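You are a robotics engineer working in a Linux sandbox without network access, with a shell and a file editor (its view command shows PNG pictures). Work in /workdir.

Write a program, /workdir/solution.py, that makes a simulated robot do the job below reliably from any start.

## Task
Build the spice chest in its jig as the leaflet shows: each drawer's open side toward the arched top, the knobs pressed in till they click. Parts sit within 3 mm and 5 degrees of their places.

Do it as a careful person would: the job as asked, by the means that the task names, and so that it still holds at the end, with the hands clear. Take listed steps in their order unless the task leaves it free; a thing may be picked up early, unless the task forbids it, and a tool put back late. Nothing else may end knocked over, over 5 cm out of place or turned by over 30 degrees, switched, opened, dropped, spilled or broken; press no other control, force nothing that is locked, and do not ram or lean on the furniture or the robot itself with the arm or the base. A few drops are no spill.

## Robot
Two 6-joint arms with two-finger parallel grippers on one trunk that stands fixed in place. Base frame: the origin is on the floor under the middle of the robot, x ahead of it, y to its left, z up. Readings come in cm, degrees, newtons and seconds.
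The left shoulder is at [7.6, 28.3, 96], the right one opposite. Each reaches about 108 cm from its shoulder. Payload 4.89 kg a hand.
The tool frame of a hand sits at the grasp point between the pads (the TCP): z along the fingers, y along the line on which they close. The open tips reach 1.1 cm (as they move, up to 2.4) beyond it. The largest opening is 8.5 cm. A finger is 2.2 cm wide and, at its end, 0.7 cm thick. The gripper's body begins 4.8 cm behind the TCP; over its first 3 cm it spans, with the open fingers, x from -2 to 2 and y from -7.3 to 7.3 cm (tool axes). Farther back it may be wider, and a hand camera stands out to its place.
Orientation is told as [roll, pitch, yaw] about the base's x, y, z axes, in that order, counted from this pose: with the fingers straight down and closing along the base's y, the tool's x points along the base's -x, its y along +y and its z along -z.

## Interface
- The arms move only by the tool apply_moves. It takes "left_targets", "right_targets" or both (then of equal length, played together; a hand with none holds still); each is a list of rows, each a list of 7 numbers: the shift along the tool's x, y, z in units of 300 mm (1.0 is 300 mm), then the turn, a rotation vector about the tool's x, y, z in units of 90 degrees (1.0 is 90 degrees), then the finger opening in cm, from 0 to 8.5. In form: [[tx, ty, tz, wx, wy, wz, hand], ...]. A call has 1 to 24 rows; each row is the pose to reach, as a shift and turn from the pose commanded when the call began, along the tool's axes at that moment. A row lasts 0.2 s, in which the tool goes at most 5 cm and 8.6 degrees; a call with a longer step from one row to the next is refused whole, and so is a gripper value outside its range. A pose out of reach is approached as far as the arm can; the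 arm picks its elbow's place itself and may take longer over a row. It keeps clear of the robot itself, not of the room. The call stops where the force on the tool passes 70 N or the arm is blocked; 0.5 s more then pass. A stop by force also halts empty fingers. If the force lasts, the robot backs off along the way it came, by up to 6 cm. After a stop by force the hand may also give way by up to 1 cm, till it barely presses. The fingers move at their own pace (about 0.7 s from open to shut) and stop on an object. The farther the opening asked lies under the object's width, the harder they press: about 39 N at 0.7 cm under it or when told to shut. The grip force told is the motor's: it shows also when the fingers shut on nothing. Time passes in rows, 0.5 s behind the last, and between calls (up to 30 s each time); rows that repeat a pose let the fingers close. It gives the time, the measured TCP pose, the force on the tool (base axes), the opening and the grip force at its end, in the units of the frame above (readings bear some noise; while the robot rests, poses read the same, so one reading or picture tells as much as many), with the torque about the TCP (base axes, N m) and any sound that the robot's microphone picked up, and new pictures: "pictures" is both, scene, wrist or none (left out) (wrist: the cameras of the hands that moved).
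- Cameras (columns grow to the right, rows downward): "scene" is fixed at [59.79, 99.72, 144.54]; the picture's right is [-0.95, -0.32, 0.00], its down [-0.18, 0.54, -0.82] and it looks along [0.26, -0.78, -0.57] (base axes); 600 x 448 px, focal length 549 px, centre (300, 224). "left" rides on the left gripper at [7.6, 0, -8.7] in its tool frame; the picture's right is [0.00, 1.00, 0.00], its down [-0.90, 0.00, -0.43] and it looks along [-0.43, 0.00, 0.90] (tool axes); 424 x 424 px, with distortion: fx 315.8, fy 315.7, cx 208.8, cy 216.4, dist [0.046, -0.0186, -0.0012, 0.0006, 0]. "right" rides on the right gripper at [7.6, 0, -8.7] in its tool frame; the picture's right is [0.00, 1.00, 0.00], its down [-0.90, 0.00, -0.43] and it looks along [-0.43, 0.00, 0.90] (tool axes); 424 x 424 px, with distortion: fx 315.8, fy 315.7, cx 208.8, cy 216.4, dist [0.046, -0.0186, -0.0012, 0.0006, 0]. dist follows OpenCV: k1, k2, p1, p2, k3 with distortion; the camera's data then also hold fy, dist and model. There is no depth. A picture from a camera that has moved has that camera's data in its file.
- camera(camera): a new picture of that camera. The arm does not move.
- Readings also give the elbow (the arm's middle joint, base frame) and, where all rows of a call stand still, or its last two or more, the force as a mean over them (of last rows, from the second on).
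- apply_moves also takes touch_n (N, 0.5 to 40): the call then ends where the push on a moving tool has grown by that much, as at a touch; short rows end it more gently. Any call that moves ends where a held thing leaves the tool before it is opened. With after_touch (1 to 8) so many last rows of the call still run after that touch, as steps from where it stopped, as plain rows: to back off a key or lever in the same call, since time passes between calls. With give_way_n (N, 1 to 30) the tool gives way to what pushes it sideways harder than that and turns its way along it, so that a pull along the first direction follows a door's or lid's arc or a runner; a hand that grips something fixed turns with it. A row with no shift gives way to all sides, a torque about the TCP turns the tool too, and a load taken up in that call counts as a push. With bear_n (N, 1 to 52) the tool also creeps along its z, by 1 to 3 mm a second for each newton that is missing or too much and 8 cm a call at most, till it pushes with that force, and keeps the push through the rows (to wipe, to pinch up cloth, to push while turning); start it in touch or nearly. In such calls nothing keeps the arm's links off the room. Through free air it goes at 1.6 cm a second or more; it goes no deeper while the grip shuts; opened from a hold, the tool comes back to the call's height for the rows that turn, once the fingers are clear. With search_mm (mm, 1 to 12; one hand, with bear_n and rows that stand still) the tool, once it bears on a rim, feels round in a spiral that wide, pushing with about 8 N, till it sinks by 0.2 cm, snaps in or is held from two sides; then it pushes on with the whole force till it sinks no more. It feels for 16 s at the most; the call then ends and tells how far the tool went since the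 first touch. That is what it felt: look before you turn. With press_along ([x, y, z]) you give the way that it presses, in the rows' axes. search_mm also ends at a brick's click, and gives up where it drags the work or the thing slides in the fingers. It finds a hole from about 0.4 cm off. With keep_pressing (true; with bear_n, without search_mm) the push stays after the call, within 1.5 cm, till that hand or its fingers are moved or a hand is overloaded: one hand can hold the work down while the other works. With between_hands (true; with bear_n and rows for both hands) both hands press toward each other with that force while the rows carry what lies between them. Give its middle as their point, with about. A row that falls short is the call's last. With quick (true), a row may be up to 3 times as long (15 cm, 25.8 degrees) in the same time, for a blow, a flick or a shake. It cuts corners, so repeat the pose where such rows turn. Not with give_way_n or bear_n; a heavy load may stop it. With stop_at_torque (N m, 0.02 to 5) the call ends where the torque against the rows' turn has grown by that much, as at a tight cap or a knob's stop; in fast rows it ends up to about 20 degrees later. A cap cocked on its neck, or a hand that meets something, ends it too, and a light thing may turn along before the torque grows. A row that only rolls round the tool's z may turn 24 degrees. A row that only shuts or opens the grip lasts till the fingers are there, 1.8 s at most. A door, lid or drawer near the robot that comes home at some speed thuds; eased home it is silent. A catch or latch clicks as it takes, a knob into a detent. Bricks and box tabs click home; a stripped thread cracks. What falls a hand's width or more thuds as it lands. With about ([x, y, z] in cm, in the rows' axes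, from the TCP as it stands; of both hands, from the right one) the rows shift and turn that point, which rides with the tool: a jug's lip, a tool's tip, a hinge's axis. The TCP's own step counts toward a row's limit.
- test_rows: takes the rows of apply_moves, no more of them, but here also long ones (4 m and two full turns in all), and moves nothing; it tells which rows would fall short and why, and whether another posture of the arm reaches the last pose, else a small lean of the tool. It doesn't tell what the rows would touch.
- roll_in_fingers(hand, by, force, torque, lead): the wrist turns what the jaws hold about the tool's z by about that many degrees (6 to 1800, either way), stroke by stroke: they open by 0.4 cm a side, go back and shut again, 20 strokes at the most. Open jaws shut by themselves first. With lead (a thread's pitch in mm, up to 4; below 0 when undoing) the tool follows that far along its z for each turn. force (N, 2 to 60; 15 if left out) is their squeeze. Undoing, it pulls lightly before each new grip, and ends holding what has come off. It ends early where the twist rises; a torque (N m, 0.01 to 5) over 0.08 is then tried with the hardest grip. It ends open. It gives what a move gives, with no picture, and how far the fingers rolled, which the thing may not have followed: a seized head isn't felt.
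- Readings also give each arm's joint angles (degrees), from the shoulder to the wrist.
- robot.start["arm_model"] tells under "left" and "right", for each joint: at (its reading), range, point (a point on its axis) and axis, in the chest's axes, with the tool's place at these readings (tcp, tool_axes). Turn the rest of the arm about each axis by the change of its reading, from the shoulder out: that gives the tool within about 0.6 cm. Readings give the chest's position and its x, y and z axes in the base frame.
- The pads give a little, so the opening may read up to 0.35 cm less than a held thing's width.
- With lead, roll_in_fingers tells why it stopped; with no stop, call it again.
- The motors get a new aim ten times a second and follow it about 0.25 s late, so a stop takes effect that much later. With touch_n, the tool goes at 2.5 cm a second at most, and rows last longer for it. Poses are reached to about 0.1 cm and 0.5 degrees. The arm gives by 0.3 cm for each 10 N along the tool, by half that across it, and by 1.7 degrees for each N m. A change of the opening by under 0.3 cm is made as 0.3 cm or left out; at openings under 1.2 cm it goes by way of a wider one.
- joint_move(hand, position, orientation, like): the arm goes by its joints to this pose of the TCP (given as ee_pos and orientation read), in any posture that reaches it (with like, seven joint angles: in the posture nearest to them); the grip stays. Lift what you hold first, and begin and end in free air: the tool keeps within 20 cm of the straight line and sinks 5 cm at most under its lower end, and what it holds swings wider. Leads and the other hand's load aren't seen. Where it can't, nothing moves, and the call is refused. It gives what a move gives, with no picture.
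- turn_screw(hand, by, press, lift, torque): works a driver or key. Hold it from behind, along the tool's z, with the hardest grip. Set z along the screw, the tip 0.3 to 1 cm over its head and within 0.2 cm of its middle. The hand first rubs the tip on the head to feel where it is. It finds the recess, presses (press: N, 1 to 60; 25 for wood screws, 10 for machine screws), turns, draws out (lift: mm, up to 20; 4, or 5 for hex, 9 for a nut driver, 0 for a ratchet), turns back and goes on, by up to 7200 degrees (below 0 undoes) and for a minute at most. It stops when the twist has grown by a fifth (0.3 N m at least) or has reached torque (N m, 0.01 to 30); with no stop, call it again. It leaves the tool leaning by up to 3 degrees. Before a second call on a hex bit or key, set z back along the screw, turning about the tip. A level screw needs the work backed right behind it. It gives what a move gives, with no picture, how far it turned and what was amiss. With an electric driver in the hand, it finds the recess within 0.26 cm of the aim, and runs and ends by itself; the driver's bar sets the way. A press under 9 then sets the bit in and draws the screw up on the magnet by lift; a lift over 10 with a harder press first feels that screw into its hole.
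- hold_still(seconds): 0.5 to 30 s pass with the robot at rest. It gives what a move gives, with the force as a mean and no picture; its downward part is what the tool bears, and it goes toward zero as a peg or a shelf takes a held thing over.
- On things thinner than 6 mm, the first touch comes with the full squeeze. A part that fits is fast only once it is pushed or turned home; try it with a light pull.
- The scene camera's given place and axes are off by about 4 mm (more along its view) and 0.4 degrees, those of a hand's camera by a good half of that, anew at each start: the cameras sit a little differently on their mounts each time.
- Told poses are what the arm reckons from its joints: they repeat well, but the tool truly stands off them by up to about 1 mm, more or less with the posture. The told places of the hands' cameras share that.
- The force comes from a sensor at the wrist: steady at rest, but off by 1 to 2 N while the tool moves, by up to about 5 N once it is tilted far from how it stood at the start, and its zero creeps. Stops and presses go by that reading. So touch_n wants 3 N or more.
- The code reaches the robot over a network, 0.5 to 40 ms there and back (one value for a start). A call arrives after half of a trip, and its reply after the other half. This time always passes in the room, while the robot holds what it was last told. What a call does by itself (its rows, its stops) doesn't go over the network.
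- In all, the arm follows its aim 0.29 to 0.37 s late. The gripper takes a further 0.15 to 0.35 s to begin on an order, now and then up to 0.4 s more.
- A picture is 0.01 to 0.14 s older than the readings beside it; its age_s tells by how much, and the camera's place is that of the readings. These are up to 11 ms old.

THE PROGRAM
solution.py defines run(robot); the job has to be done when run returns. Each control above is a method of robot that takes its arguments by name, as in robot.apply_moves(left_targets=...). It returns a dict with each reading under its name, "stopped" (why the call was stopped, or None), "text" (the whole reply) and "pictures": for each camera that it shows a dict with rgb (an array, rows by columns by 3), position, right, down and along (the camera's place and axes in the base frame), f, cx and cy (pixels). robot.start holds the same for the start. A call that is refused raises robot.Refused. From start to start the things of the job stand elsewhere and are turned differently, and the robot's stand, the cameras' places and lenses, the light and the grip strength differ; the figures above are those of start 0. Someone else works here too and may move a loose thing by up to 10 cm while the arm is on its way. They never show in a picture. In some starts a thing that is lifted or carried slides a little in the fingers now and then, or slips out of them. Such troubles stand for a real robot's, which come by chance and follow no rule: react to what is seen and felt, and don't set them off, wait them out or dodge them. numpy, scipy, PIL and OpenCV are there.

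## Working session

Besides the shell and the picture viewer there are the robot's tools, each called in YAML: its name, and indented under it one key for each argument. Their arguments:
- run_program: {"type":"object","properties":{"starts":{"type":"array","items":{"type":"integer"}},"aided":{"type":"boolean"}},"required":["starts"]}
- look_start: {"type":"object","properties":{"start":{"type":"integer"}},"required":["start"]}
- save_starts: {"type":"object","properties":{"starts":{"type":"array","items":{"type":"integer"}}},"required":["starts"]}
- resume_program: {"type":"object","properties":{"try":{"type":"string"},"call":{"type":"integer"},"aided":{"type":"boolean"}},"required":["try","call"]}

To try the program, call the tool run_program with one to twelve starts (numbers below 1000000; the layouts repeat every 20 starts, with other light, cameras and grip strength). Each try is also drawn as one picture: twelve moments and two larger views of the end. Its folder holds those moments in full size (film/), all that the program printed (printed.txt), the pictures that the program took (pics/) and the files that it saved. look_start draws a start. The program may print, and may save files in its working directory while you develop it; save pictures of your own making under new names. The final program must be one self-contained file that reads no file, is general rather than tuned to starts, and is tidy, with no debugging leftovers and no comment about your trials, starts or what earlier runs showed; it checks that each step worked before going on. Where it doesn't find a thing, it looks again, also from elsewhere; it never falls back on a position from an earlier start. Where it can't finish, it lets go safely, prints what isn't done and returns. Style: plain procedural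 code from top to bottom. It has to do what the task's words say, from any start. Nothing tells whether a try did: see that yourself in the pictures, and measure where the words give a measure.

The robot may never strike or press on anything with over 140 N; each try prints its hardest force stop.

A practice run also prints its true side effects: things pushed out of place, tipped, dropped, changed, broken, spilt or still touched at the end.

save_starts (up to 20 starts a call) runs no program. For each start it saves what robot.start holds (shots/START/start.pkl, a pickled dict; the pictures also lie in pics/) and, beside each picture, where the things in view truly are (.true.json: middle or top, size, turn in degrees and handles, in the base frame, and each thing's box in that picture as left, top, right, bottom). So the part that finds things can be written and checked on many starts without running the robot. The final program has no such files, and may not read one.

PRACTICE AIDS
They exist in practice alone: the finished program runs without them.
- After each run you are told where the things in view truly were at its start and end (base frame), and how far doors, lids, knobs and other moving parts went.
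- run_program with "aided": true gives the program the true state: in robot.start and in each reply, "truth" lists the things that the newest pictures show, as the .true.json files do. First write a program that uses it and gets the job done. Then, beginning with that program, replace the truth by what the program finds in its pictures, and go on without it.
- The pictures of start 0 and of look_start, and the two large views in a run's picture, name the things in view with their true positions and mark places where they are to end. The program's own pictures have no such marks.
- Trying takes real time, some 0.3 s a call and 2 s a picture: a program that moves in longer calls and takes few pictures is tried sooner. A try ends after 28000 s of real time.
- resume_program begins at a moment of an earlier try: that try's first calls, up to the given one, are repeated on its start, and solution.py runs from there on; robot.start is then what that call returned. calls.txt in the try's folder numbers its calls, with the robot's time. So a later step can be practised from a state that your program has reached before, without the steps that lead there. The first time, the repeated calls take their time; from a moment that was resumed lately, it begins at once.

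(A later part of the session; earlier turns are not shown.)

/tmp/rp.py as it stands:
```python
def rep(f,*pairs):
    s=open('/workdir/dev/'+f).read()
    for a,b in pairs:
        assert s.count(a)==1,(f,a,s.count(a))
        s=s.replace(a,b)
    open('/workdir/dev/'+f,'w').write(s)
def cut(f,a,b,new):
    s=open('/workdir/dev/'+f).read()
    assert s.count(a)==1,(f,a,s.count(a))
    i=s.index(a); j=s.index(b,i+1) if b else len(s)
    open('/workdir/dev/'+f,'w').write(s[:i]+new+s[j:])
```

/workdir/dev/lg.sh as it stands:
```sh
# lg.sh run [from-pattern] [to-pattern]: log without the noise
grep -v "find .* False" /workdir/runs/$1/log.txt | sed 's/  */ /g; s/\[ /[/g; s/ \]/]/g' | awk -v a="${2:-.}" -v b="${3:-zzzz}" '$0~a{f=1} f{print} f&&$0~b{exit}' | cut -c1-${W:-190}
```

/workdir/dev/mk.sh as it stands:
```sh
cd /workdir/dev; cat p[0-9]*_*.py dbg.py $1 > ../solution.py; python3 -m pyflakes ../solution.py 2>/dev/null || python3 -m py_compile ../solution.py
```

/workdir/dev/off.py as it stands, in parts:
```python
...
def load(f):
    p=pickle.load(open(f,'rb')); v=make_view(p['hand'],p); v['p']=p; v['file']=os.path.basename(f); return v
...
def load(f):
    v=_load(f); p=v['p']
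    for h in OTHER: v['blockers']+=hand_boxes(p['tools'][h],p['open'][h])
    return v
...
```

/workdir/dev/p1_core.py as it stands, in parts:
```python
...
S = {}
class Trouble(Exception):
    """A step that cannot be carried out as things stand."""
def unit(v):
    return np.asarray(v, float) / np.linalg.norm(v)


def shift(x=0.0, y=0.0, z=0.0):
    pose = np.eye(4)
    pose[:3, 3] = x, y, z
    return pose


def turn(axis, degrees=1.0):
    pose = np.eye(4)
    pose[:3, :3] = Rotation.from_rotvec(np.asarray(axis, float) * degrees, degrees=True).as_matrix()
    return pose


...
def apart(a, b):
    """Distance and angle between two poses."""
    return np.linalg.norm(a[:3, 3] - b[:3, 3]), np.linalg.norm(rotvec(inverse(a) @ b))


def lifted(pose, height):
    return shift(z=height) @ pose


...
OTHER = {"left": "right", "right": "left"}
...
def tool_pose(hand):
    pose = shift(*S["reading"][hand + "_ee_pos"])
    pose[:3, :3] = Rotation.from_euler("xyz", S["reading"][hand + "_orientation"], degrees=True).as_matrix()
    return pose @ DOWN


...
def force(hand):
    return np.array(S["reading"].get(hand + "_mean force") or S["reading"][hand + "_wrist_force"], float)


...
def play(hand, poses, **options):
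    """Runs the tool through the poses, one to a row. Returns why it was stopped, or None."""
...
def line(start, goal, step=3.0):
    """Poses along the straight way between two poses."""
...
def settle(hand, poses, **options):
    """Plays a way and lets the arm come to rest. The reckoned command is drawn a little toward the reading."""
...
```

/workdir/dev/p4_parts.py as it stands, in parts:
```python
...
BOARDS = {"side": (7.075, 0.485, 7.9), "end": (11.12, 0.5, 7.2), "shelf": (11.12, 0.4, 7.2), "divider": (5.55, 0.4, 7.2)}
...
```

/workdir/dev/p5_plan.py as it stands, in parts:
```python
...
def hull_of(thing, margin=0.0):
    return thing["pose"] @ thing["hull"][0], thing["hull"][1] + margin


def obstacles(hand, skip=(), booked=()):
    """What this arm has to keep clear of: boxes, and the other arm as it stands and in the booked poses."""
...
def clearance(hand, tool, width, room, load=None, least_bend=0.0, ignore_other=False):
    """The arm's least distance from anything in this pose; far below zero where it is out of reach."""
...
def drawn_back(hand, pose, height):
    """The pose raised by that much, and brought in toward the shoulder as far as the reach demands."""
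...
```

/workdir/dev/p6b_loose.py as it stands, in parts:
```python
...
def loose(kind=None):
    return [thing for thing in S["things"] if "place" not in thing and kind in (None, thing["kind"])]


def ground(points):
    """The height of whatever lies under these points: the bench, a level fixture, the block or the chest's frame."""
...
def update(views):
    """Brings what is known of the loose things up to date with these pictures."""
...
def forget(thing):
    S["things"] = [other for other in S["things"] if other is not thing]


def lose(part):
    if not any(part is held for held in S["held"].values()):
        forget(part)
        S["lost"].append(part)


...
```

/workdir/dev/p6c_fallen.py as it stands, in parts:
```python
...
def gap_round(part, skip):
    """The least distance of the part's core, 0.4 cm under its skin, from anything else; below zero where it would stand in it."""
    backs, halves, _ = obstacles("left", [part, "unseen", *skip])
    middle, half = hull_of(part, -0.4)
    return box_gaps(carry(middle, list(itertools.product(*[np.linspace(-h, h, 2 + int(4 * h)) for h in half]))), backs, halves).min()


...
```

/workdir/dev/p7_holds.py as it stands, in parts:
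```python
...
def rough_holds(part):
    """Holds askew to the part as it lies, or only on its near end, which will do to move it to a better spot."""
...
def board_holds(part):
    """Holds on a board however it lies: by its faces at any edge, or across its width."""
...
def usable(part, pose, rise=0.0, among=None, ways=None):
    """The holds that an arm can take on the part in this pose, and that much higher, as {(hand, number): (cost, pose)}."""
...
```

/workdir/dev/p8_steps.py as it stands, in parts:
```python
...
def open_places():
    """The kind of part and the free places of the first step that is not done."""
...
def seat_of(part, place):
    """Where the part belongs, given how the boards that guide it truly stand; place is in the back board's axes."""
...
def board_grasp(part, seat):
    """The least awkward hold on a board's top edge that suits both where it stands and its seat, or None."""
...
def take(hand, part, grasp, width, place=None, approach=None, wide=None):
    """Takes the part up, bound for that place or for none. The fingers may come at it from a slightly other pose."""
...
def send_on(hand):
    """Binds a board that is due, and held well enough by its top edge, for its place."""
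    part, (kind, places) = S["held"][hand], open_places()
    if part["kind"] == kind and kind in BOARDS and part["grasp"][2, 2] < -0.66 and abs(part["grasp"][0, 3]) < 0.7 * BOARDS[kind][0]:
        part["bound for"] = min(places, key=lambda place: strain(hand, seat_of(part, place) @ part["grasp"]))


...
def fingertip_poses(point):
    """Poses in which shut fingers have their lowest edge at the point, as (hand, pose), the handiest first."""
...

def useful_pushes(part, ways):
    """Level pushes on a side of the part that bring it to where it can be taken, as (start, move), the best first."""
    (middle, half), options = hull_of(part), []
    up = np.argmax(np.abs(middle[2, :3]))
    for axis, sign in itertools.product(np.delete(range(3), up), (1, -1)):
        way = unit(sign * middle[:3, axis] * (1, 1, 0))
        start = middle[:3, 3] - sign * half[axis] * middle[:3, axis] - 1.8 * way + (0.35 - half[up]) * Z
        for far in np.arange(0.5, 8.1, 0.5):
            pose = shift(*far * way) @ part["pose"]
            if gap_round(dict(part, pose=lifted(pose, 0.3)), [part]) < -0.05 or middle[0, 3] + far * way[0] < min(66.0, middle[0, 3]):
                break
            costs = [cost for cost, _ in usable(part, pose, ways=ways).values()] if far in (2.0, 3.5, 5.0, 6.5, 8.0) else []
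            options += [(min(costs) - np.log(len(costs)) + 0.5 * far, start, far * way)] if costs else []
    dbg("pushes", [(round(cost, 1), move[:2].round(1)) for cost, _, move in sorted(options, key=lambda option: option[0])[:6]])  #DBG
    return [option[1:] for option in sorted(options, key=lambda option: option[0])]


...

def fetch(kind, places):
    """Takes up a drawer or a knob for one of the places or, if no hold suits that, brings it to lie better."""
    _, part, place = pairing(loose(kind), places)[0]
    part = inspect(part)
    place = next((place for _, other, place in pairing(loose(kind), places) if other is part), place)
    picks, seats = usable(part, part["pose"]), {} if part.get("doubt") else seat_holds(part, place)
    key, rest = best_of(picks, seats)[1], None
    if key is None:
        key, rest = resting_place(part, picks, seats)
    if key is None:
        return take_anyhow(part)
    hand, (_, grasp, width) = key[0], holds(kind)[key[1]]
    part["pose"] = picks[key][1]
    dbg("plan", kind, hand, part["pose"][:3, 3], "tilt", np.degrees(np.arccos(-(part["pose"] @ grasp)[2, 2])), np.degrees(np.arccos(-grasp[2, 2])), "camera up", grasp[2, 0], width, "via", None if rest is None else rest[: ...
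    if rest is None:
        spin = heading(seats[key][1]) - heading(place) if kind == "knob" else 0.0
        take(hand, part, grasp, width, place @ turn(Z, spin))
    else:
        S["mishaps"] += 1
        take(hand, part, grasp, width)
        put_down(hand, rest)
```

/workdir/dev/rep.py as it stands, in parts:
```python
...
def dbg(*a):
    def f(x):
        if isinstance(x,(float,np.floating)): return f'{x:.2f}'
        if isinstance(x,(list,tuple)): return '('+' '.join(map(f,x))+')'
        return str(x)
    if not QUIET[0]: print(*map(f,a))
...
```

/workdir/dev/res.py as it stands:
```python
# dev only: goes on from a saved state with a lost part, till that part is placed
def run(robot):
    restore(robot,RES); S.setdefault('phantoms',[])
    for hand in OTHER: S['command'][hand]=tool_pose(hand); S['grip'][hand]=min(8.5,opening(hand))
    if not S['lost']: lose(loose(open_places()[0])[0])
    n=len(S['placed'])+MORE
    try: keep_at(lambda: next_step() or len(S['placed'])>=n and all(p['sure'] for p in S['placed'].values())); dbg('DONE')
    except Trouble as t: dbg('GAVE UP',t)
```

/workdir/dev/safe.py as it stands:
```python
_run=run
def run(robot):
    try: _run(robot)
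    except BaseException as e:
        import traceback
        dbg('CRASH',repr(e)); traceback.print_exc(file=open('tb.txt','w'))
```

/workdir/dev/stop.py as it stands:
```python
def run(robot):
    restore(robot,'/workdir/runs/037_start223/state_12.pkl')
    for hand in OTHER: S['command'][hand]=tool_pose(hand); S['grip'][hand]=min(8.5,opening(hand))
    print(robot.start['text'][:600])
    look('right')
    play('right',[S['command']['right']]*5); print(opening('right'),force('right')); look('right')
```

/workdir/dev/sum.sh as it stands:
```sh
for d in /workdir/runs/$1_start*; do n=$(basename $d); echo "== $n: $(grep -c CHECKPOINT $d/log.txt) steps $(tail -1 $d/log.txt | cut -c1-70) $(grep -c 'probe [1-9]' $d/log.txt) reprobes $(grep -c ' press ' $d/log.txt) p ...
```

```bash
cd /workdir/dev; python3 - <<'E'
exec(open('/tmp/rp.py').read())
cut('p8_steps.py','def useful_pushes(','def fetch(kind, places):','''def slides(part, pose):
    """Level pushes on the sides of a part in this pose, as (start, move, pose after it). It comes to lie flat where there is room."""
    middle, half = hull_of(dict(part, pose=pose))
    up = np.argmax(np.abs(middle[2, :3]))
    flat = turn(Rotation.align_vectors(Z, middle[:3, up] * np.sign(middle[2, up]))[0].as_rotvec(degrees=True)) @ shift(*-middle[:3, 3]) @ pose
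    for axis, sign in itertools.product(np.delete(range(3), up), (1, -1)):
        along = sign * middle[:3, axis]
        way, start = unit(along * (1, 1, 0)), middle[:3, 3] - half[axis] * along + (0.35 - half[up]) * Z
        for far in np.arange(0.5, 20.1, 0.5):
            spot = middle[:3, 3] + far * way
            moved = [lifted(shift(*spot[:2], ground(spot[None])[0] + half[up]) @ flat, 0.3), shift(*far * way + (far * max(along[2], 0) + 0.3) * Z) @ pose]
            moved = [lifted(after, -0.3) for after in moved if gap_round(dict(part, pose=after), [part]) > -0.05]
            if not moved or spot[0] < min(66.0, middle[0, 3]):
                break
            if far in (2.0, 3.5, 5.0, 6.5, 8.0, 12.0, 16.0, 20.0):
                yield start - 1.8 * way, far * way, moved[0]


def useful_pushes(part, ways):
    """Pushes that bring the part to where it can be taken, at once or after a pull toward the robot, as (start, move), the best first."""
    options = []
    for start, move, pose in slides(part, part["pose"]):
        pulls = sorted([(pull, after) for _, pull, after in slides(part, pose) if pull[0] < -3.0], key=lambda entry: entry[0][0])
        for bother, after in [(0.0, pose)] + [(12.0 + 0.2 * np.linalg.norm(pull), after) for pull, after in pulls[:1]]:
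            costs = [cost for cost, _ in usable(part, after, ways=ways).values()]
            if costs:
                options.append((min(costs) - np.log(len(costs)) + 0.5 * np.linalg.norm(move) + bother, start, unit(move) * min(np.linalg.norm(move), 10.0)))
                break
    dbg("pushes", [(round(cost, 1), move[:2].round(1)) for cost, _, move in sorted(options, key=lambda option: option[0])[:6]])  #DBG
    return [option[1:] for option in sorted(options, key=lambda option: option[0])]


def push_free(part, ways):
    """Pushes the part along with shut fingers, if that helps. Returns whether it was tried."""
    for start, move in useful_pushes(part, ways):
        rooms = {hand: (obstacles(hand), obstacles(hand, [part])) for hand in OTHER}
        for hand, tool in fingertip_poses(start):
            goal = shift(*move + 0.9 * unit(move)) @ tool
            checks = [(lifted(tool, z), 0) for z in (0, 2, 4)] + [(pose, 1) for pose in line(tool, goal, 2.0)]
            if all(clearance(hand, pose, 0.0, rooms[hand][k], ignore_other=True) > 0.15 for pose, k in checks):
                set_grip(hand, 0.0)
                travel(hand, lifted(tool, 4.0))
                if not settle(hand, line(S["command"][hand], tool, 0.45), touch_n=5.0):
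                    play(hand, line(tool, goal, 0.4), touch_n=8.0)
                    part["pose"] = shift(*move) @ part["pose"]
                dbg("pushed", hand, tool[:3, 3], move, (tool_pose(hand) - tool)[:3, 3], force(hand), S["reading"]["stopped"])  #DBG
                back = shift(*-0.5 * unit(move)) @ S["command"][hand]
                settle(hand, [back] + line(back, drawn_back(hand, back, 7.0), 1.0))
                return True
    return False


def take_board(part):
    """Takes a standing board by its top edge; if it is due, for the place that needs the least turn. Returns whether there is a hold."""
    kind, places = open_places()
    place = min(places, key=lambda place: apart(S["back"]["pose"] @ place, part["pose"])[1])
    hold = board_grasp(part, seat_of(part, place))
    if hold:
        take("left", part, hold[0], 2 * BOARDS[part["kind"]][1], place if part["kind"] == kind else None, *hold[1:])
    return hold is not None


def make_room(part):
    """Takes up a board that stands close in front of the part, one of its own kind if there is one. Returns whether it did."""
    offsets = [(other, (hull_of(part)[0] - hull_of(other)[0])[:3, 3]) for other in loose() if other["kind"] in BOARDS]
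    others = [other for other, offset in offsets if offset[0] > 1.0 and np.linalg.norm(offset) < 14.0]
    return any(map(take_board, sorted(others, key=lambda other: (other["kind"] != part["kind"], -other["pose"][0, 3]))))


def take_anyhow(part):
    """Takes the part in any hold at all, so as to put it aside; if there is none, pushes it to where there is, or clears the way."""
    ways = board_holds(part) if part["kind"] in BOARDS else rough_holds(part)
    picks = usable(part, part["pose"], ways=ways) if ways else {}
    S["mishaps"] += 1
    if picks:
        hand, number = min(picks, key=lambda key: picks[key][0])
        part["pose"] = picks[hand, number][1]
        dbg("plan rough", part["kind"], hand, part["pose"][:3, 3], picks[hand, number][0], ways[number][2])  #DBG
        take(hand, part, *ways[number][1:])
        send_on(hand)
    elif ways and push_free(part, ways):
        lose(part)
    elif not make_room(part):
        lose(part)
        raise Trouble(f"the {part['kind']} cannot be taken as it lies")


def fetch_board(kind, places):
    """Takes up the board that has to be turned least for its place; one that has fallen goes first."""
    boards = [part for part in loose(kind) if part.get("fallen")] or loose(kind)
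    part = min(boards, key=lambda part: min(apart(S["back"]["pose"] @ place, part["pose"])[1] for place in places))
    if not take_board(part):
        take_anyhow(part)


''')
E
cat > /tmp/t37.py <<'E'
exec(open('/workdir/dev/rep.py').read())
S.clear(); S.update(pickle.load(open('/tmp/s227.pkl','rb')))
def travel(h,g): print('   travel',h,g[:3,3].round(1),'tilt',round(np.degrees(np.arccos(-g[2,2])))); raise Trouble('stop')
def set_grip(h,w): pass
f=S['things'][-1]; ways=board_holds(f)
def show(tag):
    t0=time.time(); print(tag)
    try: print(push_free(f,ways))
    except Trouble: pass
    print(round(time.time()-t0),'s')
show('as is')
forget(loose('end')[0]); show('other end gone')
forget(loose('shelf')[0]); show('shelf gone')
E
python3 /tmp/t37.py; grep -n "CHECKPOINT 2" /workdir/runs/037_start227/log.txt; awk '$2+0>190 && $2+0<200' /workdir/runs/037_start227/calls.txt
```

```text
as is
pushes ()
False
11 s
other end gone
pushes ()
False
11 s
shelf gone
pushes ((3.60 [-8.   0.7]) (4.00 [-6.5  0.5]) (6.90 [-10.    0.8]) (9.40 [-10.    0.8]) (10.50 [-10.    0.8]) (16.80 [-2.   0.2]))
   travel left [108.   34.6  81.1] tilt 35
24 s
43:177s p31 CHECKPOINT 2
82 191.8 s apply_moves
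83 193.5 s apply_moves
84 197.0 s apply_moves
```

```bash
cd /workdir/dev; python3 - <<'E'
exec(open('/tmp/rp.py').read())
rep('res.py',("lose(loose(open_places()[0])[0])","lose(min(loose(open_places()[0]),key=lambda p:min(np.linalg.norm(p['pose'][:3,3]-tool_pose(h)[:3,3]) for h in OTHER)))"))
E
echo "RES='/workdir/runs/037_start227/state_2.pkl'; MORE=3" > stop.py; sh mk.sh "stop.py res.py safe.py"
```

```text
(no output)
```

resume_program:
  try: "037_start227"
  call: 83

```text
start 227: the program ran to its end; ended at 784 s after 188 calls; force stops 0; side effects: none; picture: runs/041_start227/film.png
truly, at the start (base frame, cm): divider middle [75.9, 37.5, 78.4], turned -95.0 degrees; side board middle [79.8, 37.2, 78.7], turned -95.0 degrees; divider middle [83.7, 36.8, 78.4], turned 85.0 degrees; side board middle [87.6, 36.5, 78.7], turned 85.0 degrees; end board middle [91.5, 36.2, 78.4], turned -95.0 degrees; notched shelf board middle [95.4, 35.9, 78.4], turned -95.0 degrees; end board middle [99.3, 35.6, 78.4], turned 85.0 degrees; spice drawer middle [79.4, -12.9, 77.6], turned 178.0 degrees; spice drawer middle [78.1, -44.9, 77.6], turned 31.0 degrees; spice drawer middle [88.4, -25.3, 77.6], turned 52.0 degrees; spice drawer middle [96.8, -14.0, 77.6], turned -59.0 degrees; spice drawer middle [88.1, -34.8, 77.6], turned 154.0 degrees; spice drawer middle [106.8, -32.3, 77.6], turned -19.0 degrees; turned knob middle [66.3, -36.8, 75.0], turned 57.0 degrees; turned knob middle [68.2, -28.6, 75.0], turned 71.0 degrees; turned knob middle [62.4, -30.7, 75.0], turned 61.0 degrees
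truly, at the end (base frame, cm): divider middle [76.1, 37.5, 78.4], turned -95.0 degrees; side board middle [85.0, 17.5, 79.5], turned -180.0 degrees; divider middle [83.9, 36.8, 78.4], turned 85.0 degrees; side board middle [85.0, -5.8, 79.5], turned 0.0 degrees; end board middle [90.8, 5.9, 79.9], turned 90.0 degrees; notched shelf board middle [85.0, 5.9, 79.9], turned 90.0 degrees; end board middle [79.2, 5.9, 79.9], turned -90.0 degrees; spice drawer middle [79.4, -12.9, 77.6], turned 178.0 degrees; spice drawer middle [78.1, -44.9, 77.6], turned 31.0 degrees; spice drawer middle [88.4, -25.3, 77.6], turned 52.0 degrees; spice drawer middle [96.8, -14.0, 77.6], turned -59.0 degrees; spice drawer middle [88.1, -34.8, 77.6], turned 154.0 degrees; spice drawer middle [106.8, -32.3, 77.6], turned -19.0 degrees; turned knob middle [66.3, -36.8, 75.0], turned 57.0 degrees; turned knob middle [68.2, -28.6, 75.0], turned 71.0 degrees; turned knob middle [62.4, -30.7, 75.0], turned 61.0 degrees
```

```bash
cd /workdir/dev; d=$(ls -d ../runs/*_start227 | tail -1); W=160 sh lg.sh $(basename $d) | grep -v "PLACED\|pairing\|lifted\|before pick\|held\|aim off\|inside\| down " | head -60
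```

```text
208s p3 fallen end 0.75 1004.00 [103.47 34.92 76.07] [0.91 -0.07 -0.42] 85.47
208s p3 seek end True 3
208s p3 pushes ()
208s p3 grasp end tilt 16 offset 1.80 depth 1.00 flip 0 lean 0
249s p4 gripped 0.99 [-0.25 0.32 0.22] [-0.04 -0.02 0.03] [0. 0.01 -0.04]
254s p4 carry end True ([92 34 92] [92 34 101] [91 8 94]) 33 11.66 9
261s p4 LOST end 0.00 [91.05 17.95 96.62] [89.14 17.33 97.07]
280s p7 fallen end 0.90 1102.00 [91.67 21.28 78.5] [0. 0. 1.] -3.73
280s p7 seek end True 3
280s p7 plan rough end left [91.67 21.29 82.1] 1.24 1.00
306s p8 gripped 0.99 [-0.14 0. 0.57] [0. 0.02 0.03] [0.03 0. 0.01]
312s p8 carry end True ([91 21 93] [78 27 93] [78 27 86]) 10 2.48 5
335s p11 fallen end 0.92 1136.00 [79.08 26.83 77.57] [0. 0. 1.] 0.03
335s p11 seek end True 3
335s p11 grasp end tilt 16 offset 0 depth 1.50 flip 0 lean 0
368s p12 gripped 0.99 [-0.34 0.12 1.14] [0. -0.11 0.01] [-0.01 0.07 0.]
374s p12 carry end True ([79 27 90] [79 27 93] [91 6 93]) 19 4.80 3
389s p16 probe 0 None [0.39 0.13 -0.29] 0.03 [0.04 -0.02 -0.03] [-0.05 0.22 0.32]
401s p20 CHECKPOINT 3
401s p20 pushes ()
401s p20 grasp shelf tilt 0 offset 0 depth 1.50 flip 0 lean 0
426s p21 gripped 0.81 [-0.05 -0.1 0.53] [-0.01 -0.02 0.01] [0.02 0.05 0.05]
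431s p21 carry shelf True ([96 36 91] [79 27 91] [79 27 84]) 19 4.77 5
462s p24 fallen shelf 0.89 1107.00 [79.21 26.9 77.59] [0. 0. 1.] 0.01
462s p24 seek shelf True 3
462s p24 pushes ((4.20 [-8. 0.6]) (4.80 [-6.5 0.5]) (10.50 [-10. 0.8]) (14.40 [-2. 0.2]) (15.00 [-3.5 0.3]) (15.10 [-5. 0.4]))
503s p24 pushed left [108.07 34.56 77.] [-1.99 0.15 0.] [-2.88 0.19 -0.03] [1.9 -0.6 1.4] None
521s p27 fallen end 0.85 1010.00 [102.86 35.07 76.36] [0.87 -0.07 -0.48] 85.28
521s p27 seek end True 3
521s p27 plan rough end left [106.01 34.8 74.64] 10.15 1.00
553s p28 gripped 0.99 [-1.03 -0.19 1.64] [-0.02 0.1 0.07] [-0.02 -0.06 -0.03]
558s p28 hand over left 4.87 [10.69 0. -2.39] [-0.87 0. -0.5] (2.61 2.64)
558s p28 carry end True ([98 47 88] [98 47 110] [73 0 110]) 27 14.67 5
578s p29 gripped 0.99 [2.9 -1.06 0.66] [0.17 0.23 0.3] [0.04 0.01 0.05]
587s p29 carry end False ([76 -5 106] [73 -6 118] [66 40 118] [66 40 83]) 42 28.02 26
620s p32 fallen end 0.92 1023.00 [73.39 48.02 77.56] [0. -0. 1.] -135.20
620s p32 seek end True 3
620s p32 grasp end tilt 0 offset 0 depth 1.50 flip 0 lean 0
654s p33 gripped 0.99 [0.1 -0.4 0.8] [0.09 -0.06 0.01] [0.02 -0.01 0.]
659s p33 carry end True ([73 48 90] [73 48 100] [79 6 93]) 18 7.87 9
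678s p35 probe 0 None [0.45 0.65 3.22] -0.21 [-0. 0.01 0.06] [-0.03 -0.35 -0.28]
685s p36 probe 1 None [0.15 0.27 0.05] -0.03 [0.02 0.09 0.01] [-0.04 0.01 -0.02]
705s p38 press left [0. 0. -51.35] False [0.01 -0.06 -2.22] [-0.1 -0.4 1.1] 
707s p38 sunk 2.19 3.29
732s p40 press left [0. 0. -0.59] True [0.08 -0.01 -0.2] [-0.5 -0.5 3.9] 
734s p40 sunk 0.08 0.18
734s p40 CHECKPOINT 4
734s p40 grasp shelf tilt 0 offset 0 depth 1.50 flip 0 lean 0
744s p41 gripped 0.81 [0.18 -0.29 1.16] [0.06 0.01 0.02] [-0.02 -0. -0.04]
750s p41 carry shelf True ([79 27 90] [79 27 93] [85 6 93]) 18 4.65 4
754s p41 carry shelf True ([79 27 90] [79 27 93] [85 6 93]) 18 4.65 4
772s p45 probe 0 None [0.22 0.34 0.14] 0.07 [0. -0.02 -0.01] [-0.08 0.03 -0.07]
784s p49 CHECKPOINT 5
784s p49 DONE
```

```bash
cd /workdir/dev; cat > stop.py <<'E'
SALT=11; DROP_PARTS=[(0,1),(2,3),(3,4),(4,5,6)]; DROP_ROWS=(5,50)
_next=next_step
def next_step():
    return _next() or len(S['placed'])>=7 and all(p['sure'] for p in S['placed'].values())
def look_at_chest(): return True
E
sed -i 's/^def next_step():\n    return _next/XX/' stop.py; cat >> stop.py <<'E'
def next_step():
    return len(S['placed'])>=7 and all(p['sure'] for p in S['placed'].values()) or _next()
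E
sh mk.sh "stop.py drop.py safe.py"
```

```text
(no output)
```

run_program:
  starts: [40,47,50,93,92,98,62,64]

```text
start 40: the program ran to its end; ended at 1371 s after 365 calls; force stops 0; side effects: none; picture: runs/042_start40/film.png
truly, at the start (base frame, cm): divider middle [76.2, 45.2, 78.4], turned -69.0 degrees; side board middle [79.8, 46.6, 78.7], turned -69.0 degrees; divider middle [83.5, 48.0, 78.4], turned 111.0 degrees; side board middle [87.1, 49.4, 78.7], turned 111.0 degrees; end board middle [90.7, 50.8, 78.4], turned -69.0 degrees; notched shelf board middle [94.4, 52.2, 78.4], turned -69.0 degrees; end board middle [98.0, 53.6, 78.4], turned 111.0 degrees; spice drawer middle [69.7, 2.1, 77.6], turned -48.0 degrees; spice drawer middle [81.7, -9.2, 77.6], turned 122.0 degrees; spice drawer middle [94.8, -32.5, 77.6], turned 13.0 degrees; spice drawer middle [91.3, -8.4, 77.6], turned -106.0 degrees; spice drawer middle [92.3, -18.0, 77.6], turned -168.0 degrees; spice drawer middle [81.7, -24.4, 77.6], turned 4.0 degrees; turned knob middle [98.1, -7.4, 75.0], turned 179.0 degrees; turned knob middle [63.6, 18.9, 75.0], turned 148.0 degrees; turned knob middle [104.2, -7.6, 75.0], turned 173.0 degrees
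truly, at the end (base frame, cm): divider middle [85.1, 19.8, 84.6], turned 0.0 degrees; side board middle [85.0, 4.3, 79.6], turned 0.0 degrees; divider middle [83.4, 48.0, 78.4], turned 111.0 degrees; side board middle [85.0, 27.6, 79.5], turned -180.0 degrees; end board middle [79.2, 16.0, 79.9], turned -90.0 degrees; notched shelf board middle [85.0, 15.9, 79.9], turned -90.0 degrees; end board middle [90.8, 16.0, 79.9], turned 90.0 degrees; spice drawer middle [69.7, 2.1, 77.6], turned -48.0 degrees; spice drawer middle [81.7, -9.2, 77.6], turned 122.0 degrees; spice drawer middle [94.8, -32.5, 77.6], turned 13.0 degrees; spice drawer middle [91.3, -8.4, 77.6], turned -106.0 degrees; spice drawer middle [92.3, -18.0, 77.6], turned -168.0 degrees; spice drawer middle [81.7, -24.4, 77.6], turned 4.0 degrees; turned knob middle [98.1, -7.4, 75.0], turned 179.0 degrees; turned knob middle [63.6, 18.9, 75.0], turned 148.0 degrees; turned knob middle [104.2, -7.6, 75.0], turned 173.0 degrees
The spice chest is not finished: the divider cannot be taken as it lies.
Not in place: 2 of 2 (divider).
Not in place: 6 of 6 (drawer).
Not in place: 6 of 6 (knob).

start 47: the program ran to its end; ended at 601 s after 262 calls; force stops 0; side effects: none; picture: runs/042_start47/film.png
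truly, at the start (base frame, cm): divider middle [75.9, 37.5, 78.4], turned -95.0 degrees; side board middle [79.8, 37.2, 78.7], turned -95.0 degrees; divider middle [83.7, 36.8, 78.4], turned 85.0 degrees; side board middle [87.6, 36.5, 78.7], turned 85.0 degrees; end board middle [91.5, 36.2, 78.4], turned -95.0 degrees; notched shelf board middle [95.4, 35.9, 78.4], turned -95.0 degrees; end board middle [99.3, 35.6, 78.4], turned 85.0 degrees; spice drawer middle [79.4, -12.9, 77.6], turned 178.0 degrees; spice drawer middle [78.1, -44.9, 77.6], turned 31.0 degrees; spice drawer middle [88.4, -25.3, 77.6], turned 52.0 degrees; spice drawer middle [96.8, -14.0, 77.6], turned -59.0 degrees; spice drawer middle [88.1, -34.8, 77.6], turned 154.0 degrees; spice drawer middle [106.8, -32.3, 77.6], turned -19.0 degrees; turned knob middle [66.3, -36.8, 75.0], turned 57.0 degrees; turned knob middle [68.2, -28.6, 75.0], turned 71.0 degrees; turned knob middle [62.4, -30.7, 75.0], turned 61.0 degrees
truly, at the end (base frame, cm): divider middle [85.0, 2.1, 79.9], turned 180.0 degrees; side board middle [85.0, 17.6, 79.5], turned -180.0 degrees; divider middle [85.0, 9.8, 79.9], turned 0.0 degrees; side board middle [85.0, -5.7, 79.5], turned 0.0 degrees; end board middle [79.2, 5.9, 79.9], turned -90.0 degrees; notched shelf board middle [85.0, 5.9, 79.9], turned -90.0 degrees; end board middle [90.8, 5.9, 79.9], turned 90.0 degrees; spice drawer middle [79.4, -12.9, 77.6], turned 178.0 degrees; spice drawer middle [78.1, -44.9, 77.6], turned 31.0 degrees; spice drawer middle [88.4, -25.3, 77.6], turned 52.0 degrees; spice drawer middle [96.8, -14.0, 77.6], turned -59.0 degrees; spice drawer middle [88.1, -34.8, 77.6], turned 154.0 degrees; spice drawer middle [106.8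, -32.3, 77.6], turned -19.0 degrees; turned knob middle [66.3, -36.8, 75.0], turned 57.0 degrees; turned knob middle [68.2, -28.6, 75.0], turned 71.0 degrees; turned knob middle [62.4, -30.7, 75.0], turned 61.0 degrees
The spice chest is built.

start 50: the program ran to its end; ended at 717 s after 281 calls; force stops 0; side effects: none; picture: runs/042_start50/film.png
truly, at the start (base frame, cm): divider middle [76.1, 49.7, 78.4], turned -79.0 degrees; side board middle [79.9, 50.5, 78.7], turned -79.0 degrees; divider middle [83.7, 51.2, 78.4], turned 101.0 degrees; side board middle [87.6, 51.9, 78.7], turned 101.0 degrees; end board middle [91.4, 52.7, 78.4], turned -79.0 degrees; notched shelf board middle [95.2, 53.4, 78.4], turned -79.0 degrees; end board middle [99.1, 54.2, 78.4], turned 101.0 degrees; spice drawer middle [69.3, -1.1, 77.6], turned -20.0 degrees; spice drawer middle [74.3, -27.4, 77.6], turned -133.0 degrees; spice drawer middle [81.4, -38.3, 77.6], turned -126.0 degrees; spice drawer middle [89.8, -9.5, 77.6], turned 154.0 degrees; spice drawer middle [87.7, -19.8, 77.6], turned -38.0 degrees; spice drawer middle [103.0, -21.0, 77.6], turned -56.0 degrees; turned knob middle [82.3, -9.2, 75.0], turned -174.0 degrees; turned knob middle [62.2, 12.4, 75.0], turned -161.0 degrees; turned knob middle [99.1, -30.0, 75.0], turned 1.0 degrees
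truly, at the end (base frame, cm): divider middle [85.0, 12.0, 79.9], turned 0.0 degrees; side board middle [85.0, 4.3, 79.5], turned 0.0 degrees; divider middle [85.0, 19.8, 79.9], turned -180.0 degrees; side board middle [85.0, 27.6, 79.5], turned 180.0 degrees; end board middle [90.8, 15.9, 79.9], turned 90.0 degrees; notched shelf board middle [85.0, 15.9, 79.9], turned 90.0 degrees; end board middle [79.2, 15.9, 79.9], turned -90.0 degrees; spice drawer middle [69.3, -1.1, 77.6], turned -20.0 degrees; spice drawer middle [74.3, -27.4, 77.6], turned -133.0 degrees; spice drawer middle [81.4, -38.3, 77.6], turned -126.0 degrees; spice drawer middle [89.8, -9.5, 77.6], turned 154.0 degrees; spice drawer middle [87.7, -19.8, 77.6], turned -38.0 degrees; spice drawer middle [103.0, -21.0, 77.6], turned -56.0 degrees; turned knob middle [82.3, -9.2, 75.0], turned -174.0 degrees; turned knob middle [62.2, 12.4, 75.0], turned -161.0 degrees; turned knob middle [99.1, -30.0, 75.0], turned 1.0 degrees
The spice chest is built.

start 93: the program ran to its end; ended at 784 s after 210 calls; force stops 0; side effects: none; picture: runs/042_start93/film.png
truly, at the start (base frame, cm): divider middle [77.1, 41.4, 78.4], turned -99.0 degrees; side board middle [80.9, 40.8, 78.7], turned -99.0 degrees; divider middle [84.8, 40.2, 78.4], turned 81.0 degrees; side board middle [88.6, 39.6, 78.7], turned 81.0 degrees; end board middle [92.5, 39.0, 78.4], turned -99.0 degrees; notched shelf board middle [96.3, 38.4, 78.4], turned -99.0 degrees; end board middle [100.2, 37.8, 78.4], turned 81.0 degrees; spice drawer middle [91.8, -20.6, 77.6], turned 155.0 degrees; spice drawer middle [95.7, -28.9, 77.6], turned 179.0 degrees; spice drawer middle [87.4, -33.0, 77.6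], turned 91.0 degrees; spice drawer middle [104.9, -31.6, 77.6], turned -121.0 degrees; spice drawer middle [73.9, -42.7, 77.6], turned 64.0 degrees; spice drawer middle [88.0, -44.7, 77.6], turned -5.0 degrees; turned knob middle [68.0, 11.2, 75.0], turned -131.0 degrees; turned knob middle [62.7, -11.6, 75.6], turned -107.0 degrees; turned knob middle [99.2, -18.2, 75.0], turned 56.0 degrees
truly, at the end (base frame, cm): divider middle [77.3, 41.4, 78.4], turned -99.0 degrees; side board middle [85.0, 17.6, 79.5], turned -180.0 degrees; divider middle [85.0, 40.2, 78.4], turned 81.0 degrees; side board middle [85.0, -5.7, 79.5], turned 0.0 degrees; end board middle [90.8, 6.0, 79.9], turned 90.0 degrees; notched shelf board middle [99.6, 37.7, 77.2], turned -100.0 degrees; end board middle [105.4, 36.9, 75.8], turned 81.0 degrees; spice drawer middle [91.8, -20.6, 77.6], turned 155.0 degrees; spice drawer middle [95.7, -28.9, 77.6], turned 179.0 degrees; spice drawer middle [87.4, -33.0, 77.6], turned 91.0 degrees; spice drawer middle [104.9, -31.6, 77.6], turned -121.0 degrees; spice drawer middle [73.9, -42.7, 77.6], turned 64.0 degrees; spice drawer middle [88.0, -44.7, 77.6], turned -5.0 degrees; turned knob middle [68.0, 11.2, 75.0], turned -131.0 degrees; turned knob middle [62.7, -11.6, 75.6], turned -107.0 degrees; turned knob middle [99.2, -18.2, 75.0], turned 56.0 degrees
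The spice chest is not finished: the end cannot be taken as it lies.
Not in place: 1 of 2 (end).
Not in place: 1 of 1 (shelf).
Not in place: 2 of 2 (divider).
Not in place: 6 of 6 (drawer).
Not in place: 6 of 6 (knob).

start 92: the program ran to its end; ended at 706 s after 287 calls; force stops 0; side effects: none; picture: runs/042_start92/film.png
truly, at the start (base frame, cm): divider middle [75.8, 39.9, 78.4], turned -78.0 degrees; side board middle [79.6, 40.7, 78.7], turned -78.0 degrees; divider middle [83.4, 41.6, 78.4], turned 102.0 degrees; side board middle [87.3, 42.4, 78.7], turned 102.0 degrees; end board middle [91.1, 43.2, 78.4], turned -78.0 degrees; notched shelf board middle [94.9, 44.1, 78.4], turned -78.0 degrees; end board middle [98.7, 44.9, 78.4], turned 102.0 degrees; spice drawer middle [89.8, -26.4, 77.6], turned -178.0 degrees; spice drawer middle [69.1, -3.0, 77.6], turned 85.0 degrees; spice drawer middle [110.4, -24.8, 77.6], turned -154.0 degrees; spice drawer middle [67.3, 13.0, 77.6], turned 60.0 degrees; spice drawer middle [94.3, -12.9, 77.6], turned -40.0 degrees; spice drawer middle [71.5, -37.5, 77.6], turned -10.0 degrees; turned knob middle [82.8, -23.0, 75.0], turned 138.0 degrees; turned knob middle [65.1, -22.9, 75.0], turned -10.0 degrees; turned knob middle [64.0, -29.0, 75.0], turned -33.0 degrees
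truly, at the end (base frame, cm): divider middle [84.9, 7.1, 79.9], turned 0.0 degrees; side board middle [85.0, -0.7, 79.5], turned 0.0 degrees; divider middle [85.0, 14.7, 79.9], turned 180.0 degrees; side board middle [85.0, 22.6, 79.5], turned 180.0 degrees; end board middle [79.2, 10.9, 79.9], turned -90.0 degrees; notched shelf board middle [85.0, 10.9, 79.9], turned -90.0 degrees; end board middle [90.8, 10.9, 79.9], turned 90.0 degrees; spice drawer middle [89.8, -26.4, 77.6], turned -178.0 degrees; spice drawer middle [69.1, -3.0, 77.6], turned 85.0 degrees; spice drawer middle [110.4, -24.8, 77.6], turned -154.0 degrees; spice drawer middle [67.3, 13.0, 77.6], turned 60.0 degrees; spice drawer middle [94.3, -12.9, 77.6], turned -40.0 degrees; spice drawer middle [71.5, -37.5, 77.6], turned -10.0 degrees; turned knob middle [82.8, -23.0, 75.0], turned 138.0 degrees; turned knob middle [65.1, -22.9, 75.0], turned -10.0 degrees; turned knob middle [64.0, -29.0, 75.0], turned -33.0 degrees
The spice chest is built.

start 98: the program ran to its end; ended at 581 s after 250 calls; force stops 0; side effects: none; picture: runs/042_start98/film.png
truly, at the start (base frame, cm): divider middle [75.6, 44.1, 78.4], turned -93.0 degrees; side board middle [79.5, 43.8, 78.7], turned -93.0 degrees; divider middle [83.4, 43.6, 78.4], turned 87.0 degrees; side board middle [87.3, 43.4, 78.7], turned 87.0 degrees; end board middle [91.1, 43.2, 78.4], turned -93.0 degrees; notched shelf board middle [95.0, 42.9, 78.4], turned -93.0 degrees; end board middle [98.9, 42.7, 78.4], turned 87.0 degrees; spice drawer middle [83.4, -36.7, 77.6], turned -172.0 degrees; spice drawer middle [107.9, -27.8, 77.6], turned 134.0 degrees; spice drawer middle [97.2, -36.2, 77.6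], turned -107.0 degrees; spice drawer middle [103.4, -5.5, 77.6], turned 86.0 degrees; spice drawer middle [97.2, -19.1, 77.6], turned 139.0 degrees; spice drawer middle [82.9, -13.8, 77.6], turned 79.0 degrees; turned knob middle [71.5, 16.5, 75.0], turned -78.0 degrees; turned knob middle [65.7, -8.7, 74.8], turned 78.0 degrees; turned knob middle [82.0, -26.4, 75.0], turned -149.0 degrees
truly, at the end (base frame, cm): divider middle [85.0, 7.1, 79.9], turned 180.0 degrees; side board middle [85.1, 22.6, 79.5], turned 180.0 degrees; divider middle [85.1, 14.8, 79.9], turned 0.0 degrees; side board middle [85.0, -0.7, 79.5], turned 0.0 degrees; end board middle [79.2, 11.0, 79.9], turned -90.0 degrees; notched shelf board middle [85.0, 10.9, 79.9], turned -90.0 degrees; end board middle [90.8, 10.9, 79.9], turned 90.0 degrees; spice drawer middle [83.4, -36.7, 77.6], turned -172.0 degrees; spice drawer middle [107.9, -27.8, 77.6], turned 134.0 degrees; spice drawer middle [97.2, -36.2, 77.6], turned -107.0 degrees; spice drawer middle [103.4, -5.5, 77.6], turned 86.0 degrees; spice drawer middle [97.2, -19.1, 77.6], turned 139.0 degrees; spice drawer middle [82.9, -13.8, 77.6], turned 79.0 degrees; turned knob middle [71.5, 16.5, 75.0], turned -78.0 degrees; turned knob middle [65.7, -8.7, 74.8], turned 78.0 degrees; turned knob middle [82.0, -26.4, 75.0], turned -149.0 degrees
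The spice chest is built.

start 62: the program ran to its end; ended at 652 s after 261 calls; force stops 0; side effects: none; picture: runs/042_start62/film.png
truly, at the start (base frame, cm): divider middle [71.1, 31.5, 78.4], turned -63.0 degrees; side board middle [74.6, 33.3, 78.7], turned -63.0 degrees; divider middle [78.0, 35.1, 78.4], turned 117.0 degrees; side board middle [81.5, 36.8, 78.7], turned 117.0 degrees; end board middle [85.0, 38.6, 78.4], turned -63.0 degrees; notched shelf board middle [88.4, 40.4, 78.4], turned -63.0 degrees; end board middle [91.9, 42.2, 78.4], turned 117.0 degrees; spice drawer middle [79.8, -48.6, 77.6], turned 35.0 degrees; spice drawer middle [110.0, -33.1, 77.6], turned -138.0 degrees; spice drawer middle [84.1, -38.0, 77.6], turned -57.0 degrees; spice drawer middle [67.4, -6.2, 77.6], turned 46.0 degrees; spice drawer middle [84.4, -24.6, 77.6], turned -93.0 degrees; spice drawer middle [94.5, -51.1, 77.6], turned -95.0 degrees; turned knob middle [98.8, -29.0, 75.0], turned 29.0 degrees; turned knob middle [87.8, -48.6, 75.0], turned -177.0 degrees; turned knob middle [70.4, -18.2, 75.0], turned 109.0 degrees
truly, at the end (base frame, cm): divider middle [85.0, -2.9, 79.9], turned 0.0 degrees; side board middle [85.1, -10.7, 80.2], turned 0.0 degrees; divider middle [85.1, 4.9, 79.9], turned -180.0 degrees; side board middle [85.1, 12.7, 80.2], turned -180.0 degrees; end board middle [79.3, 1.0, 79.9], turned -90.0 degrees; notched shelf board middle [85.1, 1.0, 79.9], turned -90.0 degrees; end board middle [90.9, 1.0, 79.9], turned 90.0 degrees; spice drawer middle [79.8, -48.6, 77.6], turned 35.0 degrees; spice drawer middle [110.0, -33.1, 77.6], turned -138.0 degrees; spice drawer middle [84.1, -38.0, 77.6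], turned -57.0 degrees; spice drawer middle [67.4, -6.2, 77.6], turned 46.0 degrees; spice drawer middle [84.4, -24.6, 77.6], turned -93.0 degrees; spice drawer middle [94.5, -51.1, 77.6], turned -95.0 degrees; turned knob middle [98.8, -29.0, 75.0], turned 29.0 degrees; turned knob middle [87.8, -48.6, 75.0], turned -177.0 degrees; turned knob middle [70.4, -18.2, 75.0], turned 109.0 degrees
The spice chest is built.

start 64: the program ran to its end; ended at 602 s after 254 calls; force stops 0; side effects: none; picture: runs/042_start64/film.png
truly, at the start (base frame, cm): divider middle [73.8, 38.9, 78.4], turned -95.0 degrees; side board middle [77.6, 38.5, 78.7], turned -95.0 degrees; divider middle [81.5, 38.2, 78.4], turned 85.0 degrees; side board middle [85.4, 37.8, 78.7], turned 85.0 degrees; end board middle [89.3, 37.5, 78.4], turned -95.0 degrees; notched shelf board middle [93.2, 37.1, 78.4], turned -95.0 degrees; end board middle [97.1, 36.8, 78.4], turned 85.0 degrees; spice drawer middle [85.6, -19.2, 77.6], turned 122.0 degrees; spice drawer middle [107.5, -33.1, 77.6], turned -119.0 degrees; spice drawer middle [89.3, -29.2, 77.6], turned -140.0 degrees; spice drawer middle [98.9, -22.0, 77.6], turned 177.0 degrees; spice drawer middle [74.6, -38.3, 77.6], turned -142.0 degrees; spice drawer middle [94.9, -42.3, 77.6], turned 55.0 degrees; turned knob middle [96.9, -14.6, 75.0], turned 156.0 degrees; turned knob middle [85.8, -12.2, 74.8], turned 26.0 degrees; turned knob middle [79.8, -15.1, 74.8], turned -26.0 degrees
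truly, at the end (base frame, cm): divider middle [85.0, 9.8, 79.9], turned 180.0 degrees; side board middle [85.0, 17.6, 79.5], turned 180.0 degrees; divider middle [85.0, 2.1, 79.9], turned 0.0 degrees; side board middle [85.0, -5.7, 79.5], turned 0.0 degrees; end board middle [79.2, 5.9, 79.9], turned -90.0 degrees; notched shelf board middle [85.0, 5.9, 79.9], turned -90.0 degrees; end board middle [90.8, 5.9, 79.9], turned 90.0 degrees; spice drawer middle [85.6, -19.2, 77.6], turned 122.0 degrees; spice drawer middle [107.5, -33.1, 77.6], turned -119.0 degrees; spice drawer middle [89.3, -29.2, 77.6], turned -140.0 degrees; spice drawer middle [98.9, -22.0, 77.6], turned 177.0 degrees; spice drawer middle [74.6, -38.3, 77.6], turned -142.0 degrees; spice drawer middle [94.9, -42.3, 77.6], turned 55.0 degrees; turned knob middle [96.9, -14.6, 75.0], turned 156.0 degrees; turned knob middle [85.8, -12.2, 74.8], turned 26.0 degrees; turned knob middle [85.9, -45.9, 75.0], turned 161.0 degrees
The spice chest is built.
```

```bash
cd /workdir/dev; for d in ../runs/042_start*; do n=$(basename $d); echo "== $n $(tail -1 $d/log.txt | cut -c1-90)"; sh lg.sh $n | grep "DROPPED\|fallen\|pushed\|CRASH\|TROUBLE" | grep -v "slipped out" | sed 's/stopped in row.*//; s/ None$//' | cut -c1-105 | head -14; done
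```

```text
== 042_start40 1371s p138 GAVE UP the divider cannot be taken as it lies
113s p18 DROPPED side thud [85. 28.46 94.6]
127s p21 fallen side 0.91 776.00 [75.97 38.25 79.6] [-0.86 0.51 0.] -120.82
184s p25 fallen side 0.93 730.00 [78.93 66.84 77.97] [-0. 0. 1.] -74.92
364s p51 DROPPED end None [79.01 16.05 93.97]
386s p54 fallen end 0.85 980.00 [81.23 21.05 84.5] [-0. -0.43 0.9] -86.26
472s p68 DROPPED shelf None [84.94 15.94 88.69]
517s p74 TROUBLE the divider is not where it was
535s p77 fallen divider 0.90 421.00 [76.36 45.51 78.45] [0.12 0.05 0.99] 111.03
570s p78 DROPPED divider None [87.78 19.85 93.49]
653s p84 TROUBLE the divider board is not to be seen
733s p90 TROUBLE the divider board is not to be seen
808s p96 TROUBLE the divider board is not to be seen
881s p102 TROUBLE the divider board is not to be seen
967s p108 TROUBLE the divider board is not to be seen
== 042_start47 601s p95 DONE
122s p22 DROPPED side None [84.91 17.6 82.25]
230s p42 DROPPED end None [90.84 5.89 89.92]
352s p61 DROPPED shelf None [93.85 31.96 93.39]
375s p64 fallen shelf 0.95 1047.00 [95.37 35.82 78.42] [-0. -0. 1.] -94.54
419s p65 DROPPED shelf None [85.01 5.96 93.4]
439s p68 fallen shelf 0.86 1070.00 [86.25 8.67 83.96] [0. -0.37 0.93] -90.53
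== 042_start50 717s p95 DONE
167s p29 DROPPED side None [84.84 4.38 82.68]
216s p38 DROPPED end thud [97.2 54.09 92.19]
238s p41 fallen end 0.87 917.00 [98. 54.21 79.82] [-0.01 -0. 1.] 100.87
390s p54 fallen shelf 0.90 1212.00 [79.1 37.1 77.63] [-0. -0. 1.] -0.02
495s p68 DROPPED shelf None [85.1 16.04 88.88]
608s p83 DROPPED divider None [76.61 47.14 90.98]
630s p86 fallen divider 0.91 510.00 [76.33 50.68 78.51] [0.12 0.03 0.99] 100.81
== 042_start62 652s p91 DONE
152s p25 DROPPED side None [74.59 33.27 91.75]
176s p28 fallen side 0.94 780.00 [74.61 33.22 78.72] [0. 0. 1.] -62.73
260s p38 DROPPED end None [90.8 0.9 91.18]
338s p48 DROPPED end None [79.2 0.93 89.66]
362s p51 fallen end 0.83 998.00 [79.25 1.06 80.84] [0. 0.06 1.] -89.97
442s p61 DROPPED shelf None [88.41 40.37 91.02]
462s p64 fallen shelf 0.90 1065.00 [88.47 40.44 78.36] [-0. 0. 1.] -63.16
== 042_start64 602s p88 DONE
118s p20 DROPPED side None [84.97 17.63 83.35]
204s p34 DROPPED end thud [95.02 35.46 94.59]
223s p37 fallen end 0.92 911.00 [95.93 36.75 79.8] [0. -0. 1.] 84.51
286s p41 fallen end 0.94 1224.00 [85.15 53.86 77.59] [-0. -0. 1.] 29.96
379s p53 DROPPED end None [79.3 5.9 90.74]
498s p74 DROPPED divider None [87.83 9.72 87.95]
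== 042_start92 706s p96 DONE
169s p29 DROPPED side None [85.07 -0.64 82.42]
266s p47 DROPPED end None [91.11 43.16 91.45]
284s p50 fallen end 0.93 991.00 [91.11 43.06 78.43] [-0. -0. 1.] -77.56
342s p55 DROPPED end None [79.21 10.93 89.14]
460s p70 DROPPED divider None [87.29 17.86 93.4]
488s p73 fallen divider 0.92 466.00 [87.46 17.5 83.91] [0.79 -0.61 0.01] -127.41
578s p78 fallen divider 0.96 587.00 [70.12 31.89 77.55] [-0. 0. 1.] 179.77
== 042_start93 784s p82 GAVE UP the end cannot be taken as it lies
117s p20 DROPPED side None [85.08 17.57 83.7]
202s p34 DROPPED end None [98.34 38. 92.04]
247s p38 fallen end 0.88 1047.00 [104.37 37.01 76.07] [0.88 -0.14 -0.45] 80.72
353s p48 DROPPED shelf None [95.84 38.32 90.97]
373s p51 fallen shelf 0.63 949.00 [99.76 37.63 77.43] [-0.96 0.16 -0.24] 80.61
373s p51 TROUBLE the end cannot be taken as it lies
466s p57 TROUBLE the end board is not to be seen
516s p61 fallen end 0.79 540.00 [105.29 36.86 76.04] [-0.92 0.17 0.36] 80.11
516s p61 TROUBLE the end cannot be taken as it lies
545s p64 fallen end 0.73 543.00 [105.18 36.96 75.6] [0.96 -0.17 -0.24] 80.01
545s p64 TROUBLE the end cannot be taken as it lies
572s p67 fallen end 0.63 465.00 [105.45 37.21 75.92] [-0.91 0.19 0.37] 79.39
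572s p67 TROUBLE the end cannot be taken as it lies
650s p73 TROUBLE the end board is not to be seen
== 042_start98 581s p87 DONE
170s p29 DROPPED side thud [84.81 -0.75 88.22]
193s p32 fallen side 0.90 634.00 [84.61 -0.71 79.92] [0.05 -0.01 1.] -0.15
272s p44 DROPPED end None [90.81 10.84 90.35]
351s p52 DROPPED end None [79.27 10.86 90.46]
481s p73 DROPPED divider None [82.15 14.74 87.8]
```

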